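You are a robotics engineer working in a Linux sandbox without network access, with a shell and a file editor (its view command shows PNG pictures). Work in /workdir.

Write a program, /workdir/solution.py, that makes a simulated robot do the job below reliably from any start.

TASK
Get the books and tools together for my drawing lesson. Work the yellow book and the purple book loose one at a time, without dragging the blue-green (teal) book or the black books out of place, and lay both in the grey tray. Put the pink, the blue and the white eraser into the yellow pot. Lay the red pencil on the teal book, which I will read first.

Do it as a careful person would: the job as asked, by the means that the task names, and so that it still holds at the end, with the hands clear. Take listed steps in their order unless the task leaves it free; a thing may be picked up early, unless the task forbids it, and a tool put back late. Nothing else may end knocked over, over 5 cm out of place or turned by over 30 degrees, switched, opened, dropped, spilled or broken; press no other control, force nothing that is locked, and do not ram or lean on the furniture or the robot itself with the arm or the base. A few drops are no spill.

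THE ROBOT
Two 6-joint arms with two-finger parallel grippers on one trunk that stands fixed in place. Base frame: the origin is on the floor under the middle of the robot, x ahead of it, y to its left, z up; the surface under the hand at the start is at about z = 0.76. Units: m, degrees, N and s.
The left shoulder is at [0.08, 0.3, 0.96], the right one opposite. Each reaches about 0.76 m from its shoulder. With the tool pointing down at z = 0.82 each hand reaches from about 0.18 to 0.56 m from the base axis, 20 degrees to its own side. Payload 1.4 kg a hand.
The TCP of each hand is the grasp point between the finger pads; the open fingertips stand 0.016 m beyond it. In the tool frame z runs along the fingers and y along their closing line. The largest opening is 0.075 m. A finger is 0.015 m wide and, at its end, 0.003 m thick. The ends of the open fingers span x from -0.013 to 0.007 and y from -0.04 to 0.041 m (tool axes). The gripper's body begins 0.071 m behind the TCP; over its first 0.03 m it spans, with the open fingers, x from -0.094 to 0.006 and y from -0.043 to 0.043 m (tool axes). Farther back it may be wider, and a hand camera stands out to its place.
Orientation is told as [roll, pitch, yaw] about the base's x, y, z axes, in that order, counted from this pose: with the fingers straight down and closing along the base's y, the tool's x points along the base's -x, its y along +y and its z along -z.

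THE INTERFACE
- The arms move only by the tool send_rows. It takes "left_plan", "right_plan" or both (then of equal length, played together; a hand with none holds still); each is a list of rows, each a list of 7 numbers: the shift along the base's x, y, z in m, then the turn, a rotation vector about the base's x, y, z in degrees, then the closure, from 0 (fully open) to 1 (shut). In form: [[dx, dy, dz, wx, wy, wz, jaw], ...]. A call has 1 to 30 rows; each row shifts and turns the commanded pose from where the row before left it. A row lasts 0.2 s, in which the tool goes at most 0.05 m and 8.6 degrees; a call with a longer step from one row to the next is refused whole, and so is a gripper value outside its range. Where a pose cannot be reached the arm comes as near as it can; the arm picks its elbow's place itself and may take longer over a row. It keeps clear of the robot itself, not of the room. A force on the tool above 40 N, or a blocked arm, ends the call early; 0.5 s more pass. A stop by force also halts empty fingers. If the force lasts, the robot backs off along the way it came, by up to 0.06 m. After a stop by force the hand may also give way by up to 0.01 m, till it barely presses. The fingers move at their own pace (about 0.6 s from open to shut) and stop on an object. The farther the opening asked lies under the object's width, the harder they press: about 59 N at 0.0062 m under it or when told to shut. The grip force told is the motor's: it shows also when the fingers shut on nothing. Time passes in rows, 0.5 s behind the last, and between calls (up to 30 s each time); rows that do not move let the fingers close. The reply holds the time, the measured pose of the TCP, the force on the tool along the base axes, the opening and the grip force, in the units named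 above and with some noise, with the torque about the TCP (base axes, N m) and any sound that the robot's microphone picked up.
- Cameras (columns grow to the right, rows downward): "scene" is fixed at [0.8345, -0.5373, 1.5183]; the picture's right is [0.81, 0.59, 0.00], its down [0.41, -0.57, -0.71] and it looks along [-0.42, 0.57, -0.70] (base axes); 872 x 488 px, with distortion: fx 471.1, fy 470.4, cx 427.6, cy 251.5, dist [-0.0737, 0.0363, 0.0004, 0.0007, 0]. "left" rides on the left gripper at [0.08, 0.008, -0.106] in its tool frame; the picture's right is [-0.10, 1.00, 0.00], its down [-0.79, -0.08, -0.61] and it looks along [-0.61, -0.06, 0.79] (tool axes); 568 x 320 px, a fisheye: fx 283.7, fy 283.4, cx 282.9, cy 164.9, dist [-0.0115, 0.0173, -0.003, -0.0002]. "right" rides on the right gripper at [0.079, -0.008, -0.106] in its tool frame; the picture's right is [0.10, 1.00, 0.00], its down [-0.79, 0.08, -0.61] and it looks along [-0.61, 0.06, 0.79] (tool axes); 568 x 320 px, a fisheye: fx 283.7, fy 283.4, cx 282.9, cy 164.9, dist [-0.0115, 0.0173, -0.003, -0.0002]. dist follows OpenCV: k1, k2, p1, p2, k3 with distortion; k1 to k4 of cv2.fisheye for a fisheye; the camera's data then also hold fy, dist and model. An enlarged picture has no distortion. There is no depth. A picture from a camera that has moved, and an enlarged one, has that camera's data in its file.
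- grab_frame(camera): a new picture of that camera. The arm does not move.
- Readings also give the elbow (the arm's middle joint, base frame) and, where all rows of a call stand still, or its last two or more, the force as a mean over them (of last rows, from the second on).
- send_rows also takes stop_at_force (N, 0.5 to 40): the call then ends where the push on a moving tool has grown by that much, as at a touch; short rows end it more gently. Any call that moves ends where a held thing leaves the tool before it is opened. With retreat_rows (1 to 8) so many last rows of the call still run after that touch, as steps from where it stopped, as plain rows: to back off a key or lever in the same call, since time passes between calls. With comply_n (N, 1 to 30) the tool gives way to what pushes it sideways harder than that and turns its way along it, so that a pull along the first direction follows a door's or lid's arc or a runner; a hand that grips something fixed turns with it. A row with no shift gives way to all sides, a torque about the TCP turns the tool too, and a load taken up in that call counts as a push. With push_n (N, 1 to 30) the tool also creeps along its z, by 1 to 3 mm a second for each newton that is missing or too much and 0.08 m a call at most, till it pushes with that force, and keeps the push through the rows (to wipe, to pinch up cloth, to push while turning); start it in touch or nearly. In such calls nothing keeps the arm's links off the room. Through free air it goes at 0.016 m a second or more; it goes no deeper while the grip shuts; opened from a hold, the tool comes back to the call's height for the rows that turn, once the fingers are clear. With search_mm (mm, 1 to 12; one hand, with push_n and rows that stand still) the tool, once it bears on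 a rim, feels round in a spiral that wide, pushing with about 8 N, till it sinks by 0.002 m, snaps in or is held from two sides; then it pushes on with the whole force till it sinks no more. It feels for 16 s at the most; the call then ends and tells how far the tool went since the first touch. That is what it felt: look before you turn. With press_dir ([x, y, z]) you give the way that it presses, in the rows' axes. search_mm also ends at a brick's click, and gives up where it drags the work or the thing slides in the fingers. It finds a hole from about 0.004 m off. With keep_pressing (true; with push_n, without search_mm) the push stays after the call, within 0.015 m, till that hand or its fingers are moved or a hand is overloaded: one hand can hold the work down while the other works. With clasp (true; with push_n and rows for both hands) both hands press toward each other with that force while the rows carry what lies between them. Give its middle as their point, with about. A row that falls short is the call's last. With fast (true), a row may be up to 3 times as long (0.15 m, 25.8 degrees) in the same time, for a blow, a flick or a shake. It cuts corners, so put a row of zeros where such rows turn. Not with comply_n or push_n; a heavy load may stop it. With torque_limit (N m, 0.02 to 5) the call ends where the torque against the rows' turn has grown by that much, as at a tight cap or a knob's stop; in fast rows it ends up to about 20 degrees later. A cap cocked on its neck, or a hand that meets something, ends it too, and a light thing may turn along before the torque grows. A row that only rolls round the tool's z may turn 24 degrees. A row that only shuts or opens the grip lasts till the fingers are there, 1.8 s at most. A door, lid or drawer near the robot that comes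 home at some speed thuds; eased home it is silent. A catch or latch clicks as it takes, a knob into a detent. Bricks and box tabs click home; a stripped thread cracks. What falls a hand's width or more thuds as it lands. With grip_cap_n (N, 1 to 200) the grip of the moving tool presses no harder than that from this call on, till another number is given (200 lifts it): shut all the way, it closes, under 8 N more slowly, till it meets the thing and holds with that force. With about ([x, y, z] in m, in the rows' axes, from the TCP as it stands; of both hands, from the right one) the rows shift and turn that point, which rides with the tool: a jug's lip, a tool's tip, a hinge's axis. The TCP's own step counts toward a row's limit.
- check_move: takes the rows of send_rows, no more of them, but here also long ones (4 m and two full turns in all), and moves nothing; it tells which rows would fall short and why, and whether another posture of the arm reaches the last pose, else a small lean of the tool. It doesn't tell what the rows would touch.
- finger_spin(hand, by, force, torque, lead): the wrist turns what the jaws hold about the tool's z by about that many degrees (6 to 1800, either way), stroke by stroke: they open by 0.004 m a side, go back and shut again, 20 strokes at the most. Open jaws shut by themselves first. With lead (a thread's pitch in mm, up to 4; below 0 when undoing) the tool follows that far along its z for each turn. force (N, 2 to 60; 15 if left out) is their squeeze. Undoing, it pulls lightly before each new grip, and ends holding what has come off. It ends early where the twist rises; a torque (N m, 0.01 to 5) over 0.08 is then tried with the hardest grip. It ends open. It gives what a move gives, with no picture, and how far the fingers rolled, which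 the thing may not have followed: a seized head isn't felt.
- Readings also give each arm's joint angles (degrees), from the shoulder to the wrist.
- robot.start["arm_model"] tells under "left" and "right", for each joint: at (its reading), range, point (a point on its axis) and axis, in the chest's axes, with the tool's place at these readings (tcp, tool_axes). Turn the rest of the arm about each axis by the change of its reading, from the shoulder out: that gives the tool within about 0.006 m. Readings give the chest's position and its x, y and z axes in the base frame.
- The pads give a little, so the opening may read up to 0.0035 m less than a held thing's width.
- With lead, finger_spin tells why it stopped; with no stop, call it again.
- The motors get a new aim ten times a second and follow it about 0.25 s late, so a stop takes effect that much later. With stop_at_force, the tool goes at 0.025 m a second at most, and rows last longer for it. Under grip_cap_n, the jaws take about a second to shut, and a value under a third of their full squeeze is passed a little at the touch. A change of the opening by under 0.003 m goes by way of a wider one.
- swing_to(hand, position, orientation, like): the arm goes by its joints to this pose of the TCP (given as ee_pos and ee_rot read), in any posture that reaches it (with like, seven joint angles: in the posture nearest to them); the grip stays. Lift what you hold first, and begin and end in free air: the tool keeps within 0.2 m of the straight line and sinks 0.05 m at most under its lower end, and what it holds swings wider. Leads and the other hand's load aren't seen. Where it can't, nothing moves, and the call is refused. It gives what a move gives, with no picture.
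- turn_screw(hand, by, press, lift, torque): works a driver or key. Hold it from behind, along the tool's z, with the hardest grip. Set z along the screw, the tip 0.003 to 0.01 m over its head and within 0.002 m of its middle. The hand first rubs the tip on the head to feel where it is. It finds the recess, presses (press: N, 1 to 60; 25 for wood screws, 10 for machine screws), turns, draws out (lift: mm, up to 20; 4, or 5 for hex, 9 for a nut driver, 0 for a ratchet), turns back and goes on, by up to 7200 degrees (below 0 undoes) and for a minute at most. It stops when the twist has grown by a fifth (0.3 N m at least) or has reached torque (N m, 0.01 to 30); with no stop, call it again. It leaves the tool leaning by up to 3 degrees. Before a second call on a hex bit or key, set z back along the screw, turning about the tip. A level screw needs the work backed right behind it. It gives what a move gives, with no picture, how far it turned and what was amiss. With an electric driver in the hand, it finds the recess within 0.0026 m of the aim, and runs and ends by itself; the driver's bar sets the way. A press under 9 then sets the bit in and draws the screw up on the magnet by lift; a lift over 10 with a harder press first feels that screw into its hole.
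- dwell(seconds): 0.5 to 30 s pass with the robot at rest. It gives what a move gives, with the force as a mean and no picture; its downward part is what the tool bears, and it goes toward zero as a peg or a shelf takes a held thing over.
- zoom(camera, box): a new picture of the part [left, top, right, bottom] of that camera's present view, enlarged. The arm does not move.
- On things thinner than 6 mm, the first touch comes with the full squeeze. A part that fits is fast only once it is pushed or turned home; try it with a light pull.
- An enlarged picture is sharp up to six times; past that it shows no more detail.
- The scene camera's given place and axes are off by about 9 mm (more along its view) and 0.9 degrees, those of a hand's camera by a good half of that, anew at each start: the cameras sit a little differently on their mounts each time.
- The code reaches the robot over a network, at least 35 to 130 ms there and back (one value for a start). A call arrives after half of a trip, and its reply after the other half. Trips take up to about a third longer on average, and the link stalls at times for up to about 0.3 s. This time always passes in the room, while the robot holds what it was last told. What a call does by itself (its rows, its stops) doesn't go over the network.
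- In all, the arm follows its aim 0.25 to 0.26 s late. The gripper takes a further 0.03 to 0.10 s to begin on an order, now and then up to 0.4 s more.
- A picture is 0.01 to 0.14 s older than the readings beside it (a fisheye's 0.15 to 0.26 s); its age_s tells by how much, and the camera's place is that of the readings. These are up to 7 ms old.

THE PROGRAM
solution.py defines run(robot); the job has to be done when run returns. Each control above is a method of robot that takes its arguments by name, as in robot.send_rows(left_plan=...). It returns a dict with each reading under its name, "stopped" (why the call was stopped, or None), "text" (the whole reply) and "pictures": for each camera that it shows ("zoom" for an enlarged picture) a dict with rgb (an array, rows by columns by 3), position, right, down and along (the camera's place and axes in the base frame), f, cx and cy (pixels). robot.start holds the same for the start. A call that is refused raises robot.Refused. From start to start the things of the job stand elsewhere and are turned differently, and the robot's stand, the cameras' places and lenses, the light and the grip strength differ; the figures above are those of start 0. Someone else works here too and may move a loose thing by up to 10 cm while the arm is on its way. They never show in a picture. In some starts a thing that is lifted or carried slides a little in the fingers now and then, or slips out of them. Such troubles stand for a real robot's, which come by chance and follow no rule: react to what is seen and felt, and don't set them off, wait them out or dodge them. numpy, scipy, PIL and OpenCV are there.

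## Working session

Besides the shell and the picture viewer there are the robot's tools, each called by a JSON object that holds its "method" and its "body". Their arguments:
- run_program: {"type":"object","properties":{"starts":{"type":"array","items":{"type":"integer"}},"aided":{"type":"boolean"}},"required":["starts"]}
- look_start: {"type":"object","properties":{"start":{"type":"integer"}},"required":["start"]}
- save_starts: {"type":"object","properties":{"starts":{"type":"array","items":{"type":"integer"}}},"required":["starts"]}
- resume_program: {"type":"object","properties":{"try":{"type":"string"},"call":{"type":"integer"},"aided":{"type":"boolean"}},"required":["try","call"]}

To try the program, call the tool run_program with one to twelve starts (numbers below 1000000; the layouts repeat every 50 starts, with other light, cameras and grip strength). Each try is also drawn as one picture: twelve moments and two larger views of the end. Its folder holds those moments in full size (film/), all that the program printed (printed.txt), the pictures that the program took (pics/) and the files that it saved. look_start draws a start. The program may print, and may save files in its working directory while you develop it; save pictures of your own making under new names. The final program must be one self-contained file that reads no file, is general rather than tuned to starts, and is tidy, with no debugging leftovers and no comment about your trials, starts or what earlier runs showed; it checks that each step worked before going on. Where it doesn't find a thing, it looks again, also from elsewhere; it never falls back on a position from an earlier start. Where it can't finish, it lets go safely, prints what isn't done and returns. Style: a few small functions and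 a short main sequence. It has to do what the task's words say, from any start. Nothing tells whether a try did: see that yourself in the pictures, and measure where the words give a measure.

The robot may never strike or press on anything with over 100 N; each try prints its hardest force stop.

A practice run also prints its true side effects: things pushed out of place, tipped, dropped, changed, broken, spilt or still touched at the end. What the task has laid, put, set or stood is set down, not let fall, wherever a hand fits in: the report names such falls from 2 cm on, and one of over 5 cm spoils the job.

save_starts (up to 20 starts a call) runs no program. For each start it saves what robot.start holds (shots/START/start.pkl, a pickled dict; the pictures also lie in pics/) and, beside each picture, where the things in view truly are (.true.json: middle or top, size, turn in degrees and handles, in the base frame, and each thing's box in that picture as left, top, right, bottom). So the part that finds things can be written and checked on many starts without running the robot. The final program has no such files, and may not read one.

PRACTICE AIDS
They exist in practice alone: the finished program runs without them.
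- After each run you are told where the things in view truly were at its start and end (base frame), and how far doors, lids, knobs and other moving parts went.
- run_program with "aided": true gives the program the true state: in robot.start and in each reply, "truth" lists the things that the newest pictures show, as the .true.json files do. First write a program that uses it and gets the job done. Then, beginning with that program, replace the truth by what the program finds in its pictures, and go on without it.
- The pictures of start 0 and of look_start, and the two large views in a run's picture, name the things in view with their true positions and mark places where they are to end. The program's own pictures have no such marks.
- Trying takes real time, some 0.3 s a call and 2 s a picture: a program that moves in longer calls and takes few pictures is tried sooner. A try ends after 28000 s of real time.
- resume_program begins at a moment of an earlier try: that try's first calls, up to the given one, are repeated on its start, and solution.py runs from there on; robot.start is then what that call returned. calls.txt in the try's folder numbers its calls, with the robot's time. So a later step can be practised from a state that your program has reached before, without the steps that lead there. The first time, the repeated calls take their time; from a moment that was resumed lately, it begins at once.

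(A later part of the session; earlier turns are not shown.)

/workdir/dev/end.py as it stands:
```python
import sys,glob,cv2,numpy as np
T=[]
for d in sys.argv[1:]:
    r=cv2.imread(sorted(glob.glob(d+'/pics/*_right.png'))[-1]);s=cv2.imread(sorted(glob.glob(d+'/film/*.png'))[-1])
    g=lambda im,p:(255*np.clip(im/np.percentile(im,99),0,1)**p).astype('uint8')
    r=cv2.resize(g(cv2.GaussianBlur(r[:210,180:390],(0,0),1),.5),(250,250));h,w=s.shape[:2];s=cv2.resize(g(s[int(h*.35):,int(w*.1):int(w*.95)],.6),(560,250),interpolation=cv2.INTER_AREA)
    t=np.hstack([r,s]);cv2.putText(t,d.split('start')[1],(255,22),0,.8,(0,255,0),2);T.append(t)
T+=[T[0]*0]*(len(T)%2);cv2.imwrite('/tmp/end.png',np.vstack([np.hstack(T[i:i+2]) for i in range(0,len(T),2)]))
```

View /tmp/end.png

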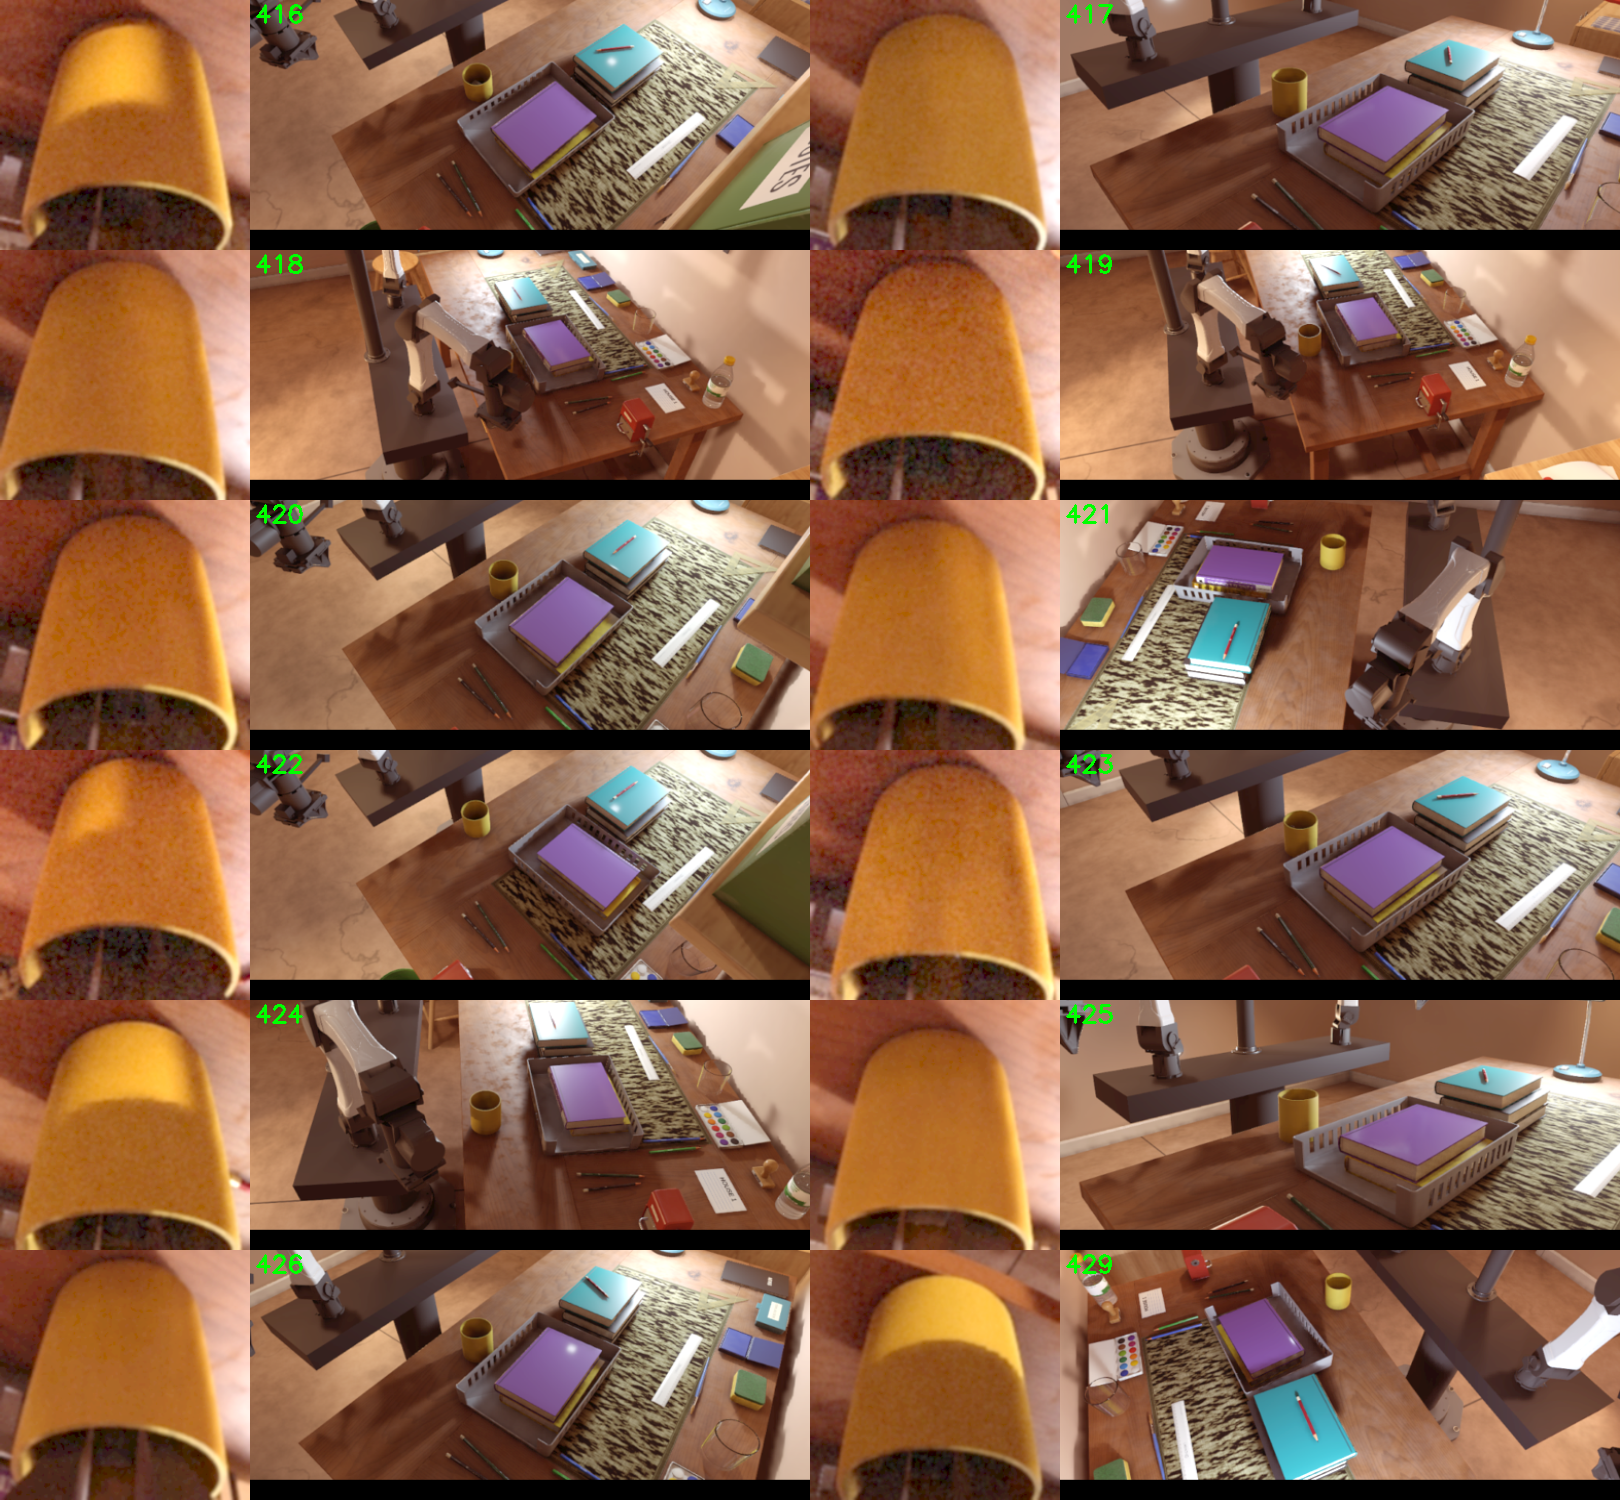

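{"method": "run_program", "body": {"starts": [440,430,431,433,434,435,438,439,441,442,444,445]}}

```text
start 440: the program ran to its end; ended at 594 s after 328 calls; force stops 0; side effects: none; picture: runs/050_start440/film.png
truly, at the start (base frame, m): book middle [0.246, 0.56, 0.913], turned 50.0 degrees; drawing tray middle [0.509, 0.368, 0.792], turned 45.0 degrees; book middle [0.26, 0.574, 0.879], turned 50.0 degrees; big eraser middle [0.231, 0.375, 0.766], turned 101.0 degrees; pencil pot middle [0.381, 0.091, 0.81], turned 55.0 degrees; eraser middle [0.547, 0.029, 0.766], turned -77.0 degrees; small eraser middle [0.483, 0.047, 0.765], turned 115.0 degrees; two B pencil middle [0.288, 0.221, 0.764], turned -30.0 degrees; book middle [0.269, 0.594, 0.845], turned 50.0 degrees; book middle [0.286, 0.605, 0.811], turned 50.0 degrees; book middle [0.283, 0.608, 0.777], turned 50.0 degrees; instrument drawer middle [0.245, 0.457, 0.659], slid to 0.0 (shut 0.0, open 0.32); pencil drawer middle [-0.042, 0.745, 0.659], slid to 0.0 (shut 0.0, open 0.32)
truly, at the end (base frame, m): book middle [0.547, 0.39, 0.781], turned -158.0 degrees; drawing tray middle [0.512, 0.37, 0.792], turned 44.0 degrees; book middle [0.533, 0.381, 0.815], turned 50.0 degrees; pencil pot middle [0.382, 0.091, 0.81], turned 54.0 degrees; two B pencil middle [0.259, 0.584, 0.866], turned 136.0 degrees; book middle [0.269, 0.594, 0.845], turned 50.0 degrees; book middle [0.286, 0.605, 0.811], turned 52.0 degrees; book middle [0.283, 0.608, 0.777], turned 52.0 degrees; instrument drawer middle [0.245, 0.457, 0.659], slid to 0.0 (shut 0.0, open 0.32); long ruler middle [0.515, 0.741, 0.761], turned 133.0 degrees
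truly, parts that move: instrument drawer slides from 0 (shut) to 320 (open) mm: 0 at the start, 0 to 0 on the way, 0 at the end; pencil drawer slides from 0 (shut) to 320 (open) mm: 0 at the start, 0 to 0 on the way, 0 at the end; eraser drawer slides from 0 (shut) to 320 (open) mm: 0 at the start, 0 to 0 on the way, 0 at the end; shavings drawer slides from 0 (shut) to 50 (open) mm: 0 at the start, 0 to 0 on the way, 0 at the end; sharpener crank turns from 0 (shut) to 360 (open) degrees: 0 at the start, 0 to 0 on the way, 0 at the end
Not in its place: nothing

start 430: the program ran to its end; ended at 672 s after 360 calls; force stops 0; side effects: none; picture: runs/050_start430/film.png
truly, at the start (base frame, m): book middle [0.57, 0.222, 0.913], turned 5.0 degrees; drawing tray middle [0.62, -0.1, 0.792], turned 0.0 degrees; book middle [0.59, 0.222, 0.879], turned 5.0 degrees; big eraser middle [0.453, -0.018, 0.766], turned 69.0 degrees; pencil pot middle [0.357, -0.156, 0.81], turned -134.0 degrees; eraser middle [0.313, -0.251, 0.766], turned 55.0 degrees; small eraser middle [0.386, -0.327, 0.765], turned 57.0 degrees; two B pencil middle [0.334, 0.074, 0.764], turned 149.0 degrees; book middle [0.61, 0.23, 0.845], turned 5.0 degrees; book middle [0.63, 0.226, 0.811], turned 5.0 degrees; book middle [0.63, 0.23, 0.777], turned 5.0 degrees; hard pencil middle [0.65, -0.35, 0.764], turned -8.0 degrees; soft pencil middle [0.645, -0.385, 0.764], turned 3.0 degrees; shavings drawer middle [0.716, -0.515, 0.781], slid to 0.0 (shut 0.0, open 0.05); sharpener crank middle [0.72, -0.584, 0.819], turned to 0.0 degrees (shut 0.0, open 360.0)
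truly, at the end (base frame, m): book middle [0.652, -0.094, 0.781], turned -34.0 degrees; drawing tray middle [0.62, -0.1, 0.792], turned 0.0 degrees; book middle [0.636, -0.096, 0.815], turned -6.0 degrees; pencil pot middle [0.357, -0.157, 0.81], turned -134.0 degrees; two B pencil middle [0.592, 0.229, 0.866], turned 60.0 degrees; book middle [0.61, 0.23, 0.845], turned 4.0 degrees
truly, parts that move: shavings drawer slides from 0 (shut) to 50 (open) mm: 0 at the start, 0 to 0 on the way, 0 at the end; sharpener crank turns from 0 (shut) to 360 (open) degrees: 0 at the start, 0 to 0 on the way, 0 at the end; instrument drawer slides from 0 (shut) to 320 (open) mm: 0 at the start, 0 to 0 on the way, 0 at the end; eraser drawer slides from 0 (shut) to 320 (open) mm: 0 at the start, 0 to 0 on the way, 0 at the end; lamp head turns from -25 (shut) to 20 (open) degrees: 0 at the start, 0 to 0 on the way, 0 at the end; lamp switch turns from -10 (shut) to 10 (open) degrees: 10 at the start, 10 to 10 on the way, 10 at the end; pencil drawer slides from 0 (shut) to 320 (open) mm: 0 at the start, 0 to 0 on the way, 0 at the end
Not in its place: nothing

start 431: the program ran to its end; ended at 645 s after 337 calls; force stops 0; side effects: none; picture: runs/050_start431/film.png
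truly, at the start (base frame, m): book middle [0.57, 0.272, 0.913], turned 5.0 degrees; drawing tray middle [0.62, -0.05, 0.792], turned 0.0 degrees; book middle [0.59, 0.272, 0.879], turned 5.0 degrees; big eraser middle [0.412, 0.078, 0.766], turned -36.0 degrees; pencil pot middle [0.409, -0.093, 0.81], turned -63.0 degrees; eraser middle [0.388, -0.307, 0.766], turned -54.0 degrees; small eraser middle [0.31, -0.202, 0.765], turned -31.0 degrees; two B pencil middle [0.342, 0.138, 0.764], turned -164.0 degrees; book middle [0.61, 0.28, 0.845], turned 5.0 degrees; book middle [0.63, 0.276, 0.811], turned 5.0 degrees; book middle [0.63, 0.28, 0.777], turned 5.0 degrees; soft pencil middle [0.645, -0.335, 0.764], turned 3.0 degrees; hard pencil middle [0.65, -0.3, 0.764], turned -8.0 degrees; shavings drawer middle [0.716, -0.465, 0.781], slid to 0.0 (shut 0.0, open 0.05)
truly, at the end (base frame, m): book middle [0.663, -0.044, 0.781], turned -21.0 degrees; drawing tray middle [0.621, -0.05, 0.792], turned 0.0 degrees; book middle [0.639, -0.045, 0.815], turned -26.0 degrees; pencil pot middle [0.409, -0.093, 0.81], turned -63.0 degrees; two B pencil middle [0.594, 0.281, 0.866], turned -60.0 degrees; book middle [0.61, 0.28, 0.845], turned 4.0 degrees
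truly, parts that move: shavings drawer slides from 0 (shut) to 50 (open) mm: 0 at the start, 0 to 0 on the way, 0 at the end; instrument drawer slides from 0 (shut) to 320 (open) mm: 0 at the start, 0 to 0 on the way, 0 at the end; eraser drawer slides from 0 (shut) to 320 (open) mm: 0 at the start, 0 to 0 on the way, 0 at the end; sharpener crank turns from 0 (shut) to 360 (open) degrees: 0 at the start, 0 to 0 on the way, 0 at the end
Not in its place: nothing

start 433: the program ran to its end; ended at 643 s after 350 calls; force stops 0; side effects: none; picture: runs/050_start433/film.png
truly, at the start (base frame, m): book middle [0.52, 0.272, 0.913], turned 5.0 degrees; drawing tray middle [0.57, -0.05, 0.792], turned 0.0 degrees; book middle [0.54, 0.272, 0.879], turned 5.0 degrees; big eraser middle [0.414, 0.008, 0.766], turned -97.0 degrees; pencil pot middle [0.304, -0.131, 0.81], turned -21.0 degrees; eraser middle [0.342, -0.293, 0.766], turned 14.0 degrees; small eraser middle [0.265, -0.217, 0.765], turned 94.0 degrees; two B pencil middle [0.336, 0.17, 0.764], turned -70.0 degrees; book middle [0.56, 0.28, 0.845], turned 5.0 degrees; soft pencil middle [0.595, -0.335, 0.764], turned 3.0 degrees; hard pencil middle [0.6, -0.3, 0.764], turned -8.0 degrees; book middle [0.58, 0.276, 0.811], turned 5.0 degrees; book middle [0.58, 0.28, 0.777], turned 5.0 degrees; shavings drawer middle [0.666, -0.465, 0.781], slid to 0.0 (shut 0.0, open 0.05); sharpener crank middle [0.67, -0.534, 0.819], turned to 0.0 degrees (shut 0.0, open 360.0); colour pencil middle [0.79, -0.235, 0.764], turned 1.0 degrees
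truly, at the end (base frame, m): book middle [0.604, -0.036, 0.781], turned -108.0 degrees; drawing tray middle [0.57, -0.05, 0.792], turned 0.0 degrees; book middle [0.589, -0.041, 0.815], turned -19.0 degrees; pencil pot middle [0.305, -0.131, 0.81], turned -21.0 degrees; eraser middle [0.304, -0.13, 0.795], turned 36.0 degrees; two B pencil middle [0.545, 0.285, 0.866], turned 120.0 degrees; book middle [0.56, 0.28, 0.845], turned 4.0 degrees
truly, parts that move: shavings drawer slides from 0 (shut) to 50 (open) mm: 0 at the start, 0 to 0 on the way, 0 at the end; sharpener crank turns from 0 (shut) to 360 (open) degrees: 0 at the start, 0 to 0 on the way, 0 at the end; instrument drawer slides from 0 (shut) to 320 (open) mm: 0 at the start, 0 to 0 on the way, 0 at the end; eraser drawer slides from 0 (shut) to 320 (open) mm: 0 at the start, 0 to 0 on the way, 0 at the end; lamp head turns from -25 (shut) to 20 (open) degrees: 0 at the start, 0 to 0 on the way, 0 at the end; pencil drawer slides from 0 (shut) to 320 (open) mm: 0 at the start, 0 to 0 on the way, 0 at the end
Not in its place: nothing

start 434: the program ran to its end; ended at 735 s after 374 calls; force stops 0; side effects: none; picture: runs/050_start434/film.png
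truly, at the start (base frame, m): book middle [0.52, 0.272, 0.913], turned 5.0 degrees; drawing tray middle [0.631, -0.011, 0.792], turned -86.0 degrees; book middle [0.54, 0.272, 0.879], turned 5.0 degrees; big eraser middle [0.314, -0.009, 0.766], turned 172.0 degrees; pencil pot middle [0.317, -0.101, 0.81], turned -35.0 degrees; eraser middle [0.488, -0.264, 0.766], turned 96.0 degrees; small eraser middle [0.4, -0.329, 0.765], turned -64.0 degrees; two B pencil middle [0.279, 0.081, 0.764], turned -143.0 degrees; book middle [0.56, 0.28, 0.845], turned 5.0 degrees; soft pencil middle [0.595, -0.335, 0.764], turned 3.0 degrees; hard pencil middle [0.6, -0.3, 0.764], turned -8.0 degrees; book middle [0.58, 0.276, 0.811], turned 5.0 degrees; book middle [0.58, 0.28, 0.777], turned 5.0 degrees; shavings drawer middle [0.666, -0.465, 0.781], slid to 0.0 (shut 0.0, open 0.05); sharpener crank middle [0.67, -0.534, 0.819], turned to 0.0 degrees (shut 0.0, open 360.0); colour pencil middle [0.79, -0.235, 0.764], turned 1.0 degrees
truly, at the end (base frame, m): book middle [0.671, -0.007, 0.781], turned 0.0 degrees; drawing tray middle [0.631, -0.011, 0.792], turned -86.0 degrees; book middle [0.642, -0.009, 0.815], turned 3.0 degrees; pencil pot middle [0.318, -0.1, 0.81], turned -35.0 degrees; two B pencil middle [0.543, 0.282, 0.866], turned 120.0 degrees; book middle [0.56, 0.28, 0.845], turned 5.0 degrees
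truly, parts that move: shavings drawer slides from 0 (shut) to 50 (open) mm: 0 at the start, 0 to 0 on the way, 0 at the end; sharpener crank turns from 0 (shut) to 360 (open) degrees: 0 at the start, 0 to 0 on the way, 0 at the end; instrument drawer slides from 0 (shut) to 320 (open) mm: 0 at the start, 0 to 0 on the way, 0 at the end; eraser drawer slides from 0 (shut) to 320 (open) mm: 0 at the start, 0 to 0 on the way, 0 at the end; lamp head turns from -25 (shut) to 20 (open) degrees: 0 at the start, 0 to 0 on the way, 0 at the end; pencil drawer slides from 0 (shut) to 320 (open) mm: 0 at the start, 0 to 0 on the way, 0 at the end
Not in its place: nothing

start 435: the program ran to its end; ended at 610 s after 331 calls; force stops 0; side effects: none; picture: runs/050_start435/film.png
truly, at the start (base frame, m): book middle [0.57, 0.222, 0.913], turned 5.0 degrees; drawing tray middle [0.62, -0.1, 0.792], turned 0.0 degrees; book middle [0.59, 0.222, 0.879], turned 5.0 degrees; big eraser middle [0.4, 0.074, 0.766], turned -168.0 degrees; pencil pot middle [0.38, -0.135, 0.81], turned 52.0 degrees; eraser middle [0.424, -0.38, 0.766], turned -118.0 degrees; small eraser middle [0.362, -0.253, 0.765], turned 177.0 degrees; two B pencil middle [0.318, 0.016, 0.764], turned -98.0 degrees; book middle [0.61, 0.23, 0.845], turned 5.0 degrees; book middle [0.63, 0.226, 0.811], turned 5.0 degrees; book middle [0.63, 0.23, 0.777], turned 5.0 degrees; hard pencil middle [0.65, -0.35, 0.764], turned -8.0 degrees; soft pencil middle [0.645, -0.385, 0.764], turned 3.0 degrees; shavings drawer middle [0.716, -0.515, 0.781], slid to 0.0 (shut 0.0, open 0.05); sharpener crank middle [0.72, -0.584, 0.819], turned to 0.0 degrees (shut 0.0, open 360.0)
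truly, at the end (base frame, m): book middle [0.652, -0.09, 0.781], turned -1.0 degrees; drawing tray middle [0.62, -0.1, 0.792], turned 0.0 degrees; book middle [0.628, -0.096, 0.815], turned 2.0 degrees; pencil pot middle [0.38, -0.135, 0.81], turned 52.0 degrees; two B pencil middle [0.597, 0.232, 0.866], turned 90.0 degrees; book middle [0.61, 0.23, 0.845], turned 4.0 degrees
truly, parts that move: shavings drawer slides from 0 (shut) to 50 (open) mm: 0 at the start, 0 to 0 on the way, 0 at the end; sharpener crank turns from 0 (shut) to 360 (open) degrees: 0 at the start, 0 to 0 on the way, 0 at the end; instrument drawer slides from 0 (shut) to 320 (open) mm: 0 at the start, 0 to 0 on the way, 0 at the end; eraser drawer slides from 0 (shut) to 320 (open) mm: 0 at the start, 0 to 0 on the way, 0 at the end; lamp head turns from -25 (shut) to 20 (open) degrees: 0 at the start, 0 to 0 on the way, 0 at the end; lamp switch turns from -10 (shut) to 10 (open) degrees: 10 at the start, 10 to 10 on the way, 10 at the end; pencil drawer slides from 0 (shut) to 320 (open) mm: 0 at the start, 0 to 0 on the way, 0 at the end
Not in its place: nothing

start 438: the program ran to its end; ended at 713 s after 365 calls; force stops 0; side effects: none; picture: runs/050_start438/film.png
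truly, at the start (base frame, m): book middle [0.57, 0.272, 0.913], turned 5.0 degrees; drawing tray middle [0.62, -0.05, 0.792], turned 0.0 degrees; book middle [0.59, 0.272, 0.879], turned 5.0 degrees; big eraser middle [0.469, 0.182, 0.766], turned -36.0 degrees; pencil pot middle [0.413, -0.089, 0.81], turned 162.0 degrees; eraser middle [0.335, -0.298, 0.766], turned 91.0 degrees; small eraser middle [0.372, -0.317, 0.765], turned -73.0 degrees; two B pencil middle [0.41, 0.058, 0.764], turned -26.0 degrees; book middle [0.61, 0.28, 0.845], turned 5.0 degrees; book middle [0.63, 0.276, 0.811], turned 5.0 degrees; book middle [0.63, 0.28, 0.777], turned 5.0 degrees; soft pencil middle [0.645, -0.335, 0.764], turned 3.0 degrees; hard pencil middle [0.65, -0.3, 0.764], turned -8.0 degrees; shavings drawer middle [0.716, -0.465, 0.781], slid to 0.0 (shut 0.0, open 0.05); sharpener crank middle [0.72, -0.534, 0.819], turned to 0.0 degrees (shut 0.0, open 360.0)
truly, at the end (base frame, m): book middle [0.663, -0.046, 0.781], turned -8.0 degrees; drawing tray middle [0.621, -0.05, 0.792], turned 0.0 degrees; book middle [0.633, -0.046, 0.815], turned -26.0 degrees; pencil pot middle [0.413, -0.09, 0.81], turned 162.0 degrees; two B pencil middle [0.601, 0.278, 0.866], turned 90.0 degrees; book middle [0.61, 0.28, 0.845], turned 4.0 degrees
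truly, parts that move: shavings drawer slides from 0 (shut) to 50 (open) mm: 0 at the start, 0 to 0 on the way, 0 at the end; sharpener crank turns from 0 (shut) to 360 (open) degrees: 0 at the start, 0 to 0 on the way, 0 at the end; instrument drawer slides from 0 (shut) to 320 (open) mm: 0 at the start, 0 to 0 on the way, 0 at the end; eraser drawer slides from 0 (shut) to 320 (open) mm: 0 at the start, 0 to 0 on the way, 0 at the end; lamp head turns from -25 (shut) to 20 (open) degrees: 0 at the start, 0 to 0 on the way, 0 at the end
Not in its place: nothing

start 439: the program ran to its end; ended at 742 s after 390 calls; force stops 0; side effects: none; picture: runs/050_start439/film.png
truly, at the start (base frame, m): book middle [0.57, 0.172, 0.913], turned 5.0 degrees; drawing tray middle [0.674, -0.129, 0.792], turned 84.0 degrees; book middle [0.59, 0.172, 0.879], turned 5.0 degrees; big eraser middle [0.434, 0.007, 0.766], turned -109.0 degrees; pencil pot middle [0.385, -0.199, 0.81], turned 52.0 degrees; eraser middle [0.378, -0.305, 0.766], turned -16.0 degrees; small eraser middle [0.354, -0.411, 0.765], turned -106.0 degrees; two B pencil middle [0.33, -0.032, 0.764], turned 66.0 degrees; book middle [0.61, 0.18, 0.845], turned 5.0 degrees; eraser drawer middle [0.497, -0.307, 0.659], slid to 0.0 (shut 0.0, open 0.32); book middle [0.63, 0.176, 0.811], turned 5.0 degrees; book middle [0.63, 0.18, 0.777], turned 5.0 degrees; hard pencil middle [0.65, -0.4, 0.764], turned -8.0 degrees; soft pencil middle [0.645, -0.435, 0.764], turned 3.0 degrees; pencil drawer middle [0.497, 0.507, 0.659], slid to 0.0 (shut 0.0, open 0.32); shavings drawer middle [0.716, -0.565, 0.781], slid to 0.0 (shut 0.0, open 0.05)
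truly, at the end (base frame, m): book middle [0.711, -0.131, 0.781], turned -80.0 degrees; drawing tray middle [0.674, -0.129, 0.792], turned 84.0 degrees; book middle [0.69, -0.127, 0.815], turned -54.0 degrees; pencil pot middle [0.385, -0.199, 0.81], turned 52.0 degrees; two B pencil middle [0.592, 0.178, 0.866], turned 89.0 degrees; book middle [0.61, 0.18, 0.845], turned 4.0 degrees; pencil drawer middle [0.497, 0.507, 0.659], slid to 0.0 (shut 0.0, open 0.32)
truly, parts that move: eraser drawer slides from 0 (shut) to 320 (open) mm: 0 at the start, 0 to 0 on the way, 0 at the end; pencil drawer slides from 0 (shut) to 320 (open) mm: 0 at the start, 0 to 0 on the way, 0 at the end; shavings drawer slides from 0 (shut) to 50 (open) mm: 0 at the start, 0 to 0 on the way, 0 at the end; instrument drawer slides from 0 (shut) to 320 (open) mm: 0 at the start, 0 to 0 on the way, 0 at the end; lamp head turns from -25 (shut) to 20 (open) degrees: 0 at the start, 0 to 0 on the way, 0 at the end; lamp switch turns from -10 (shut) to 10 (open) degrees: 10 at the start, 10 to 10 on the way, 10 at the end; sharpener crank turns from 0 (shut) to 360 (open) degrees: 0 at the start, 0 to 0 on the way, 0 at the end
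Trouble: the red pencil is not in the fingers
Not in its place: nothing

start 441: the program ran to its end; ended at 600 s after 324 calls; force stops 0; side effects: none; picture: runs/050_start441/film.png
truly, at the start (base frame, m): book middle [0.57, 0.222, 0.913], turned 5.0 degrees; drawing tray middle [0.62, -0.1, 0.792], turned 0.0 degrees; book middle [0.59, 0.222, 0.879], turned 5.0 degrees; big eraser middle [0.32, -0.006, 0.766], turned -41.0 degrees; pencil pot middle [0.372, -0.199, 0.81], turned -52.0 degrees; eraser middle [0.419, -0.311, 0.766], turned -25.0 degrees; small eraser middle [0.323, -0.385, 0.765], turned -72.0 degrees; two B pencil middle [0.326, 0.1, 0.764], turned -119.0 degrees; book middle [0.61, 0.23, 0.845], turned 5.0 degrees; book middle [0.63, 0.226, 0.811], turned 5.0 degrees; book middle [0.63, 0.23, 0.777], turned 5.0 degrees; hard pencil middle [0.65, -0.35, 0.764], turned -8.0 degrees; soft pencil middle [0.645, -0.385, 0.764], turned 3.0 degrees; shavings drawer middle [0.716, -0.515, 0.781], slid to 0.0 (shut 0.0, open 0.05); sharpener crank middle [0.72, -0.584, 0.819], turned to 0.0 degrees (shut 0.0, open 360.0)
truly, at the end (base frame, m): book middle [0.651, -0.093, 0.781], turned -17.0 degrees; drawing tray middle [0.62, -0.1, 0.792], turned 0.0 degrees; book middle [0.631, -0.094, 0.815], turned -33.0 degrees; pencil pot middle [0.372, -0.199, 0.81], turned -52.0 degrees; two B pencil middle [0.593, 0.227, 0.866], turned -120.0 degrees; book middle [0.61, 0.23, 0.845], turned -44.0 degrees
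truly, parts that move: shavings drawer slides from 0 (shut) to 50 (open) mm: 0 at the start, 0 to 0 on the way, 0 at the end; sharpener crank turns from 0 (shut) to 360 (open) degrees: 0 at the start, 0 to 0 on the way, 0 at the end; instrument drawer slides from 0 (shut) to 320 (open) mm: 0 at the start, 0 to 0 on the way, 0 at the end; eraser drawer slides from 0 (shut) to 320 (open) mm: 0 at the start, 0 to 0 on the way, 0 at the end; lamp switch turns from -10 (shut) to 10 (open) degrees: 10 at the start, 10 to 10 on the way, 10 at the end; pencil drawer slides from 0 (shut) to 320 (open) mm: 0 at the start, 0 to 0 on the way, 0 at the end
Not in its place: nothing

start 442: the program ran to its end; ended at 593 s after 321 calls; force stops 0; side effects: none; picture: runs/050_start442/film.png
truly, at the start (base frame, m): book middle [0.52, 0.222, 0.913], turned 5.0 degrees; drawing tray middle [0.57, -0.1, 0.792], turned 0.0 degrees; book middle [0.54, 0.222, 0.879], turned 5.0 degrees; big eraser middle [0.359, 0.024, 0.766], turned -57.0 degrees; pencil pot middle [0.308, -0.162, 0.81], turned -155.0 degrees; eraser middle [0.393, -0.282, 0.766], turned -117.0 degrees; small eraser middle [0.282, -0.369, 0.765], turned 58.0 degrees; two B pencil middle [0.28, 0.053, 0.764], turned 119.0 degrees; book middle [0.56, 0.23, 0.845], turned 5.0 degrees; hard pencil middle [0.6, -0.35, 0.764], turned -8.0 degrees; soft pencil middle [0.595, -0.385, 0.764], turned 3.0 degrees; book middle [0.58, 0.226, 0.811], turned 5.0 degrees; book middle [0.58, 0.23, 0.777], turned 5.0 degrees; shavings drawer middle [0.666, -0.515, 0.781], slid to 0.0 (shut 0.0, open 0.05); sharpener crank middle [0.67, -0.584, 0.819], turned to 0.0 degrees (shut 0.0, open 360.0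); colour pencil middle [0.79, -0.285, 0.764], turned 1.0 degrees
truly, at the end (base frame, m): book middle [0.599, -0.089, 0.781], turned -10.0 degrees; drawing tray middle [0.57, -0.1, 0.792], turned 0.0 degrees; book middle [0.575, -0.092, 0.815], turned -4.0 degrees; pencil pot middle [0.308, -0.162, 0.81], turned -155.0 degrees; two B pencil middle [0.542, 0.229, 0.866], turned 60.0 degrees; book middle [0.56, 0.23, 0.845], turned 4.0 degrees
truly, parts that move: shavings drawer slides from 0 (shut) to 50 (open) mm: 0 at the start, 0 to 0 on the way, 0 at the end; sharpener crank turns from 0 (shut) to 360 (open) degrees: 0 at the start, 0 to 0 on the way, 0 at the end; instrument drawer slides from 0 (shut) to 320 (open) mm: 0 at the start, 0 to 0 on the way, 0 at the end; eraser drawer slides from 0 (shut) to 320 (open) mm: 0 at the start, 0 to 0 on the way, 0 at the end; pencil drawer slides from 0 (shut) to 320 (open) mm: 0 at the start, 0 to 0 on the way, 0 at the end
Not in its place: nothing

start 444: the program ran to its end; ended at 642 s after 350 calls; force stops 0; side effects: none; picture: runs/050_start444/film.png
truly, at the start (base frame, m): book middle [0.52, 0.222, 0.913], turned 5.0 degrees; drawing tray middle [0.57, -0.1, 0.792], turned 0.0 degrees; book middle [0.54, 0.222, 0.879], turned 5.0 degrees; big eraser middle [0.372, 0.023, 0.766], turned 74.0 degrees; pencil pot middle [0.352, -0.132, 0.81], turned 179.0 degrees; eraser middle [0.401, -0.369, 0.766], turned -68.0 degrees; small eraser middle [0.282, -0.186, 0.765], turned -84.0 degrees; two B pencil middle [0.298, 0.092, 0.764], turned 90.0 degrees; book middle [0.56, 0.23, 0.845], turned 5.0 degrees; hard pencil middle [0.6, -0.35, 0.764], turned -8.0 degrees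; soft pencil middle [0.595, -0.385, 0.764], turned 3.0 degrees; book middle [0.58, 0.226, 0.811], turned 5.0 degrees; book middle [0.58, 0.23, 0.777], turned 5.0 degrees; shavings drawer middle [0.666, -0.515, 0.781], slid to 0.0 (shut 0.0, open 0.05); sharpener crank middle [0.67, -0.584, 0.819], turned to 0.0 degrees (shut 0.0, open 360.0); colour pencil middle [0.79, -0.285, 0.764], turned 1.0 degrees
truly, at the end (base frame, m): book middle [0.614, -0.089, 0.781], turned -29.0 degrees; drawing tray middle [0.572, -0.1, 0.792], turned 0.0 degrees; book middle [0.59, -0.091, 0.815], turned -26.0 degrees; pencil pot middle [0.352, -0.133, 0.81], turned 180.0 degrees; eraser middle [0.343, -0.14, 0.795], turned 29.0 degrees; two B pencil middle [0.547, 0.231, 0.866], turned 60.0 degrees; book middle [0.56, 0.23, 0.845], turned 4.0 degrees
truly, parts that move: shavings drawer slides from 0 (shut) to 50 (open) mm: 0 at the start, 0 to 0 on the way, 0 at the end; sharpener crank turns from 0 (shut) to 360 (open) degrees: 0 at the start, 0 to 0 on the way, 0 at the end; instrument drawer slides from 0 (shut) to 320 (open) mm: 0 at the start, 0 to 0 on the way, 0 at the end; eraser drawer slides from 0 (shut) to 320 (open) mm: 0 at the start, 0 to 0 on the way, 0 at the end; lamp head turns from -25 (shut) to 20 (open) degrees: 0 at the start, 0 to 0 on the way, 0 at the end; lamp switch turns from -10 (shut) to 10 (open) degrees: 10 at the start, 10 to 10 on the way, 10 at the end
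Trouble: the pink eraser has moved
Not in its place: nothing

start 445: the program ran to its end; ended at 624 s after 337 calls; force stops 0; side effects: none; picture: runs/050_start445/film.png
truly, at the start (base frame, m): book middle [0.52, 0.272, 0.913], turned 5.0 degrees; drawing tray middle [0.57, -0.05, 0.792], turned 0.0 degrees; book middle [0.54, 0.272, 0.879], turned 5.0 degrees; big eraser middle [0.398, 0.116, 0.766], turned 54.0 degrees; pencil pot middle [0.379, -0.063, 0.81], turned 96.0 degrees; eraser middle [0.356, -0.22, 0.766], turned 138.0 degrees; small eraser middle [0.328, -0.341, 0.765], turned -84.0 degrees; two B pencil middle [0.293, 0.041, 0.764], turned 177.0 degrees; book middle [0.56, 0.28, 0.845], turned 5.0 degrees; soft pencil middle [0.595, -0.335, 0.764], turned 3.0 degrees; hard pencil middle [0.6, -0.3, 0.764], turned -8.0 degrees; book middle [0.58, 0.276, 0.811], turned 5.0 degrees; book middle [0.58, 0.28, 0.777], turned 5.0 degrees; shavings drawer middle [0.666, -0.465, 0.781], slid to 0.0 (shut 0.0, open 0.05); sharpener crank middle [0.67, -0.534, 0.819], turned to 0.0 degrees (shut 0.0, open 360.0); colour pencil middle [0.79, -0.235, 0.764], turned 1.0 degrees
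truly, at the end (base frame, m): book middle [0.6, -0.036, 0.781], turned -55.0 degrees; drawing tray middle [0.57, -0.05, 0.792], turned 0.0 degrees; book middle [0.584, -0.04, 0.815], turned -17.0 degrees; pencil pot middle [0.379, -0.063, 0.81], turned 95.0 degrees; eraser middle [0.375, -0.069, 0.795], turned 37.0 degrees; two B pencil middle [0.55, 0.275, 0.866], turned -90.0 degrees; book middle [0.56, 0.28, 0.845], turned 4.0 degrees
truly, parts that move: shavings drawer slides from 0 (shut) to 50 (open) mm: 0 at the start, 0 to 0 on the way, 0 at the end; sharpener crank turns from 0 (shut) to 360 (open) degrees: 0 at the start, 0 to 0 on the way, 0 at the end; instrument drawer slides from 0 (shut) to 320 (open) mm: 0 at the start, 0 to 0 on the way, 0 at the end; eraser drawer slides from 0 (shut) to 320 (open) mm: 0 at the start, 0 to 0 on the way, 0 at the end; pencil drawer slides from 0 (shut) to 320 (open) mm: 0 at the start, 0 to 0 on the way, 0 at the end
Not in its place: nothing
```

```bash
cd /workdir; python dev/end.py runs/050_start*
```

```text
(no output)
```

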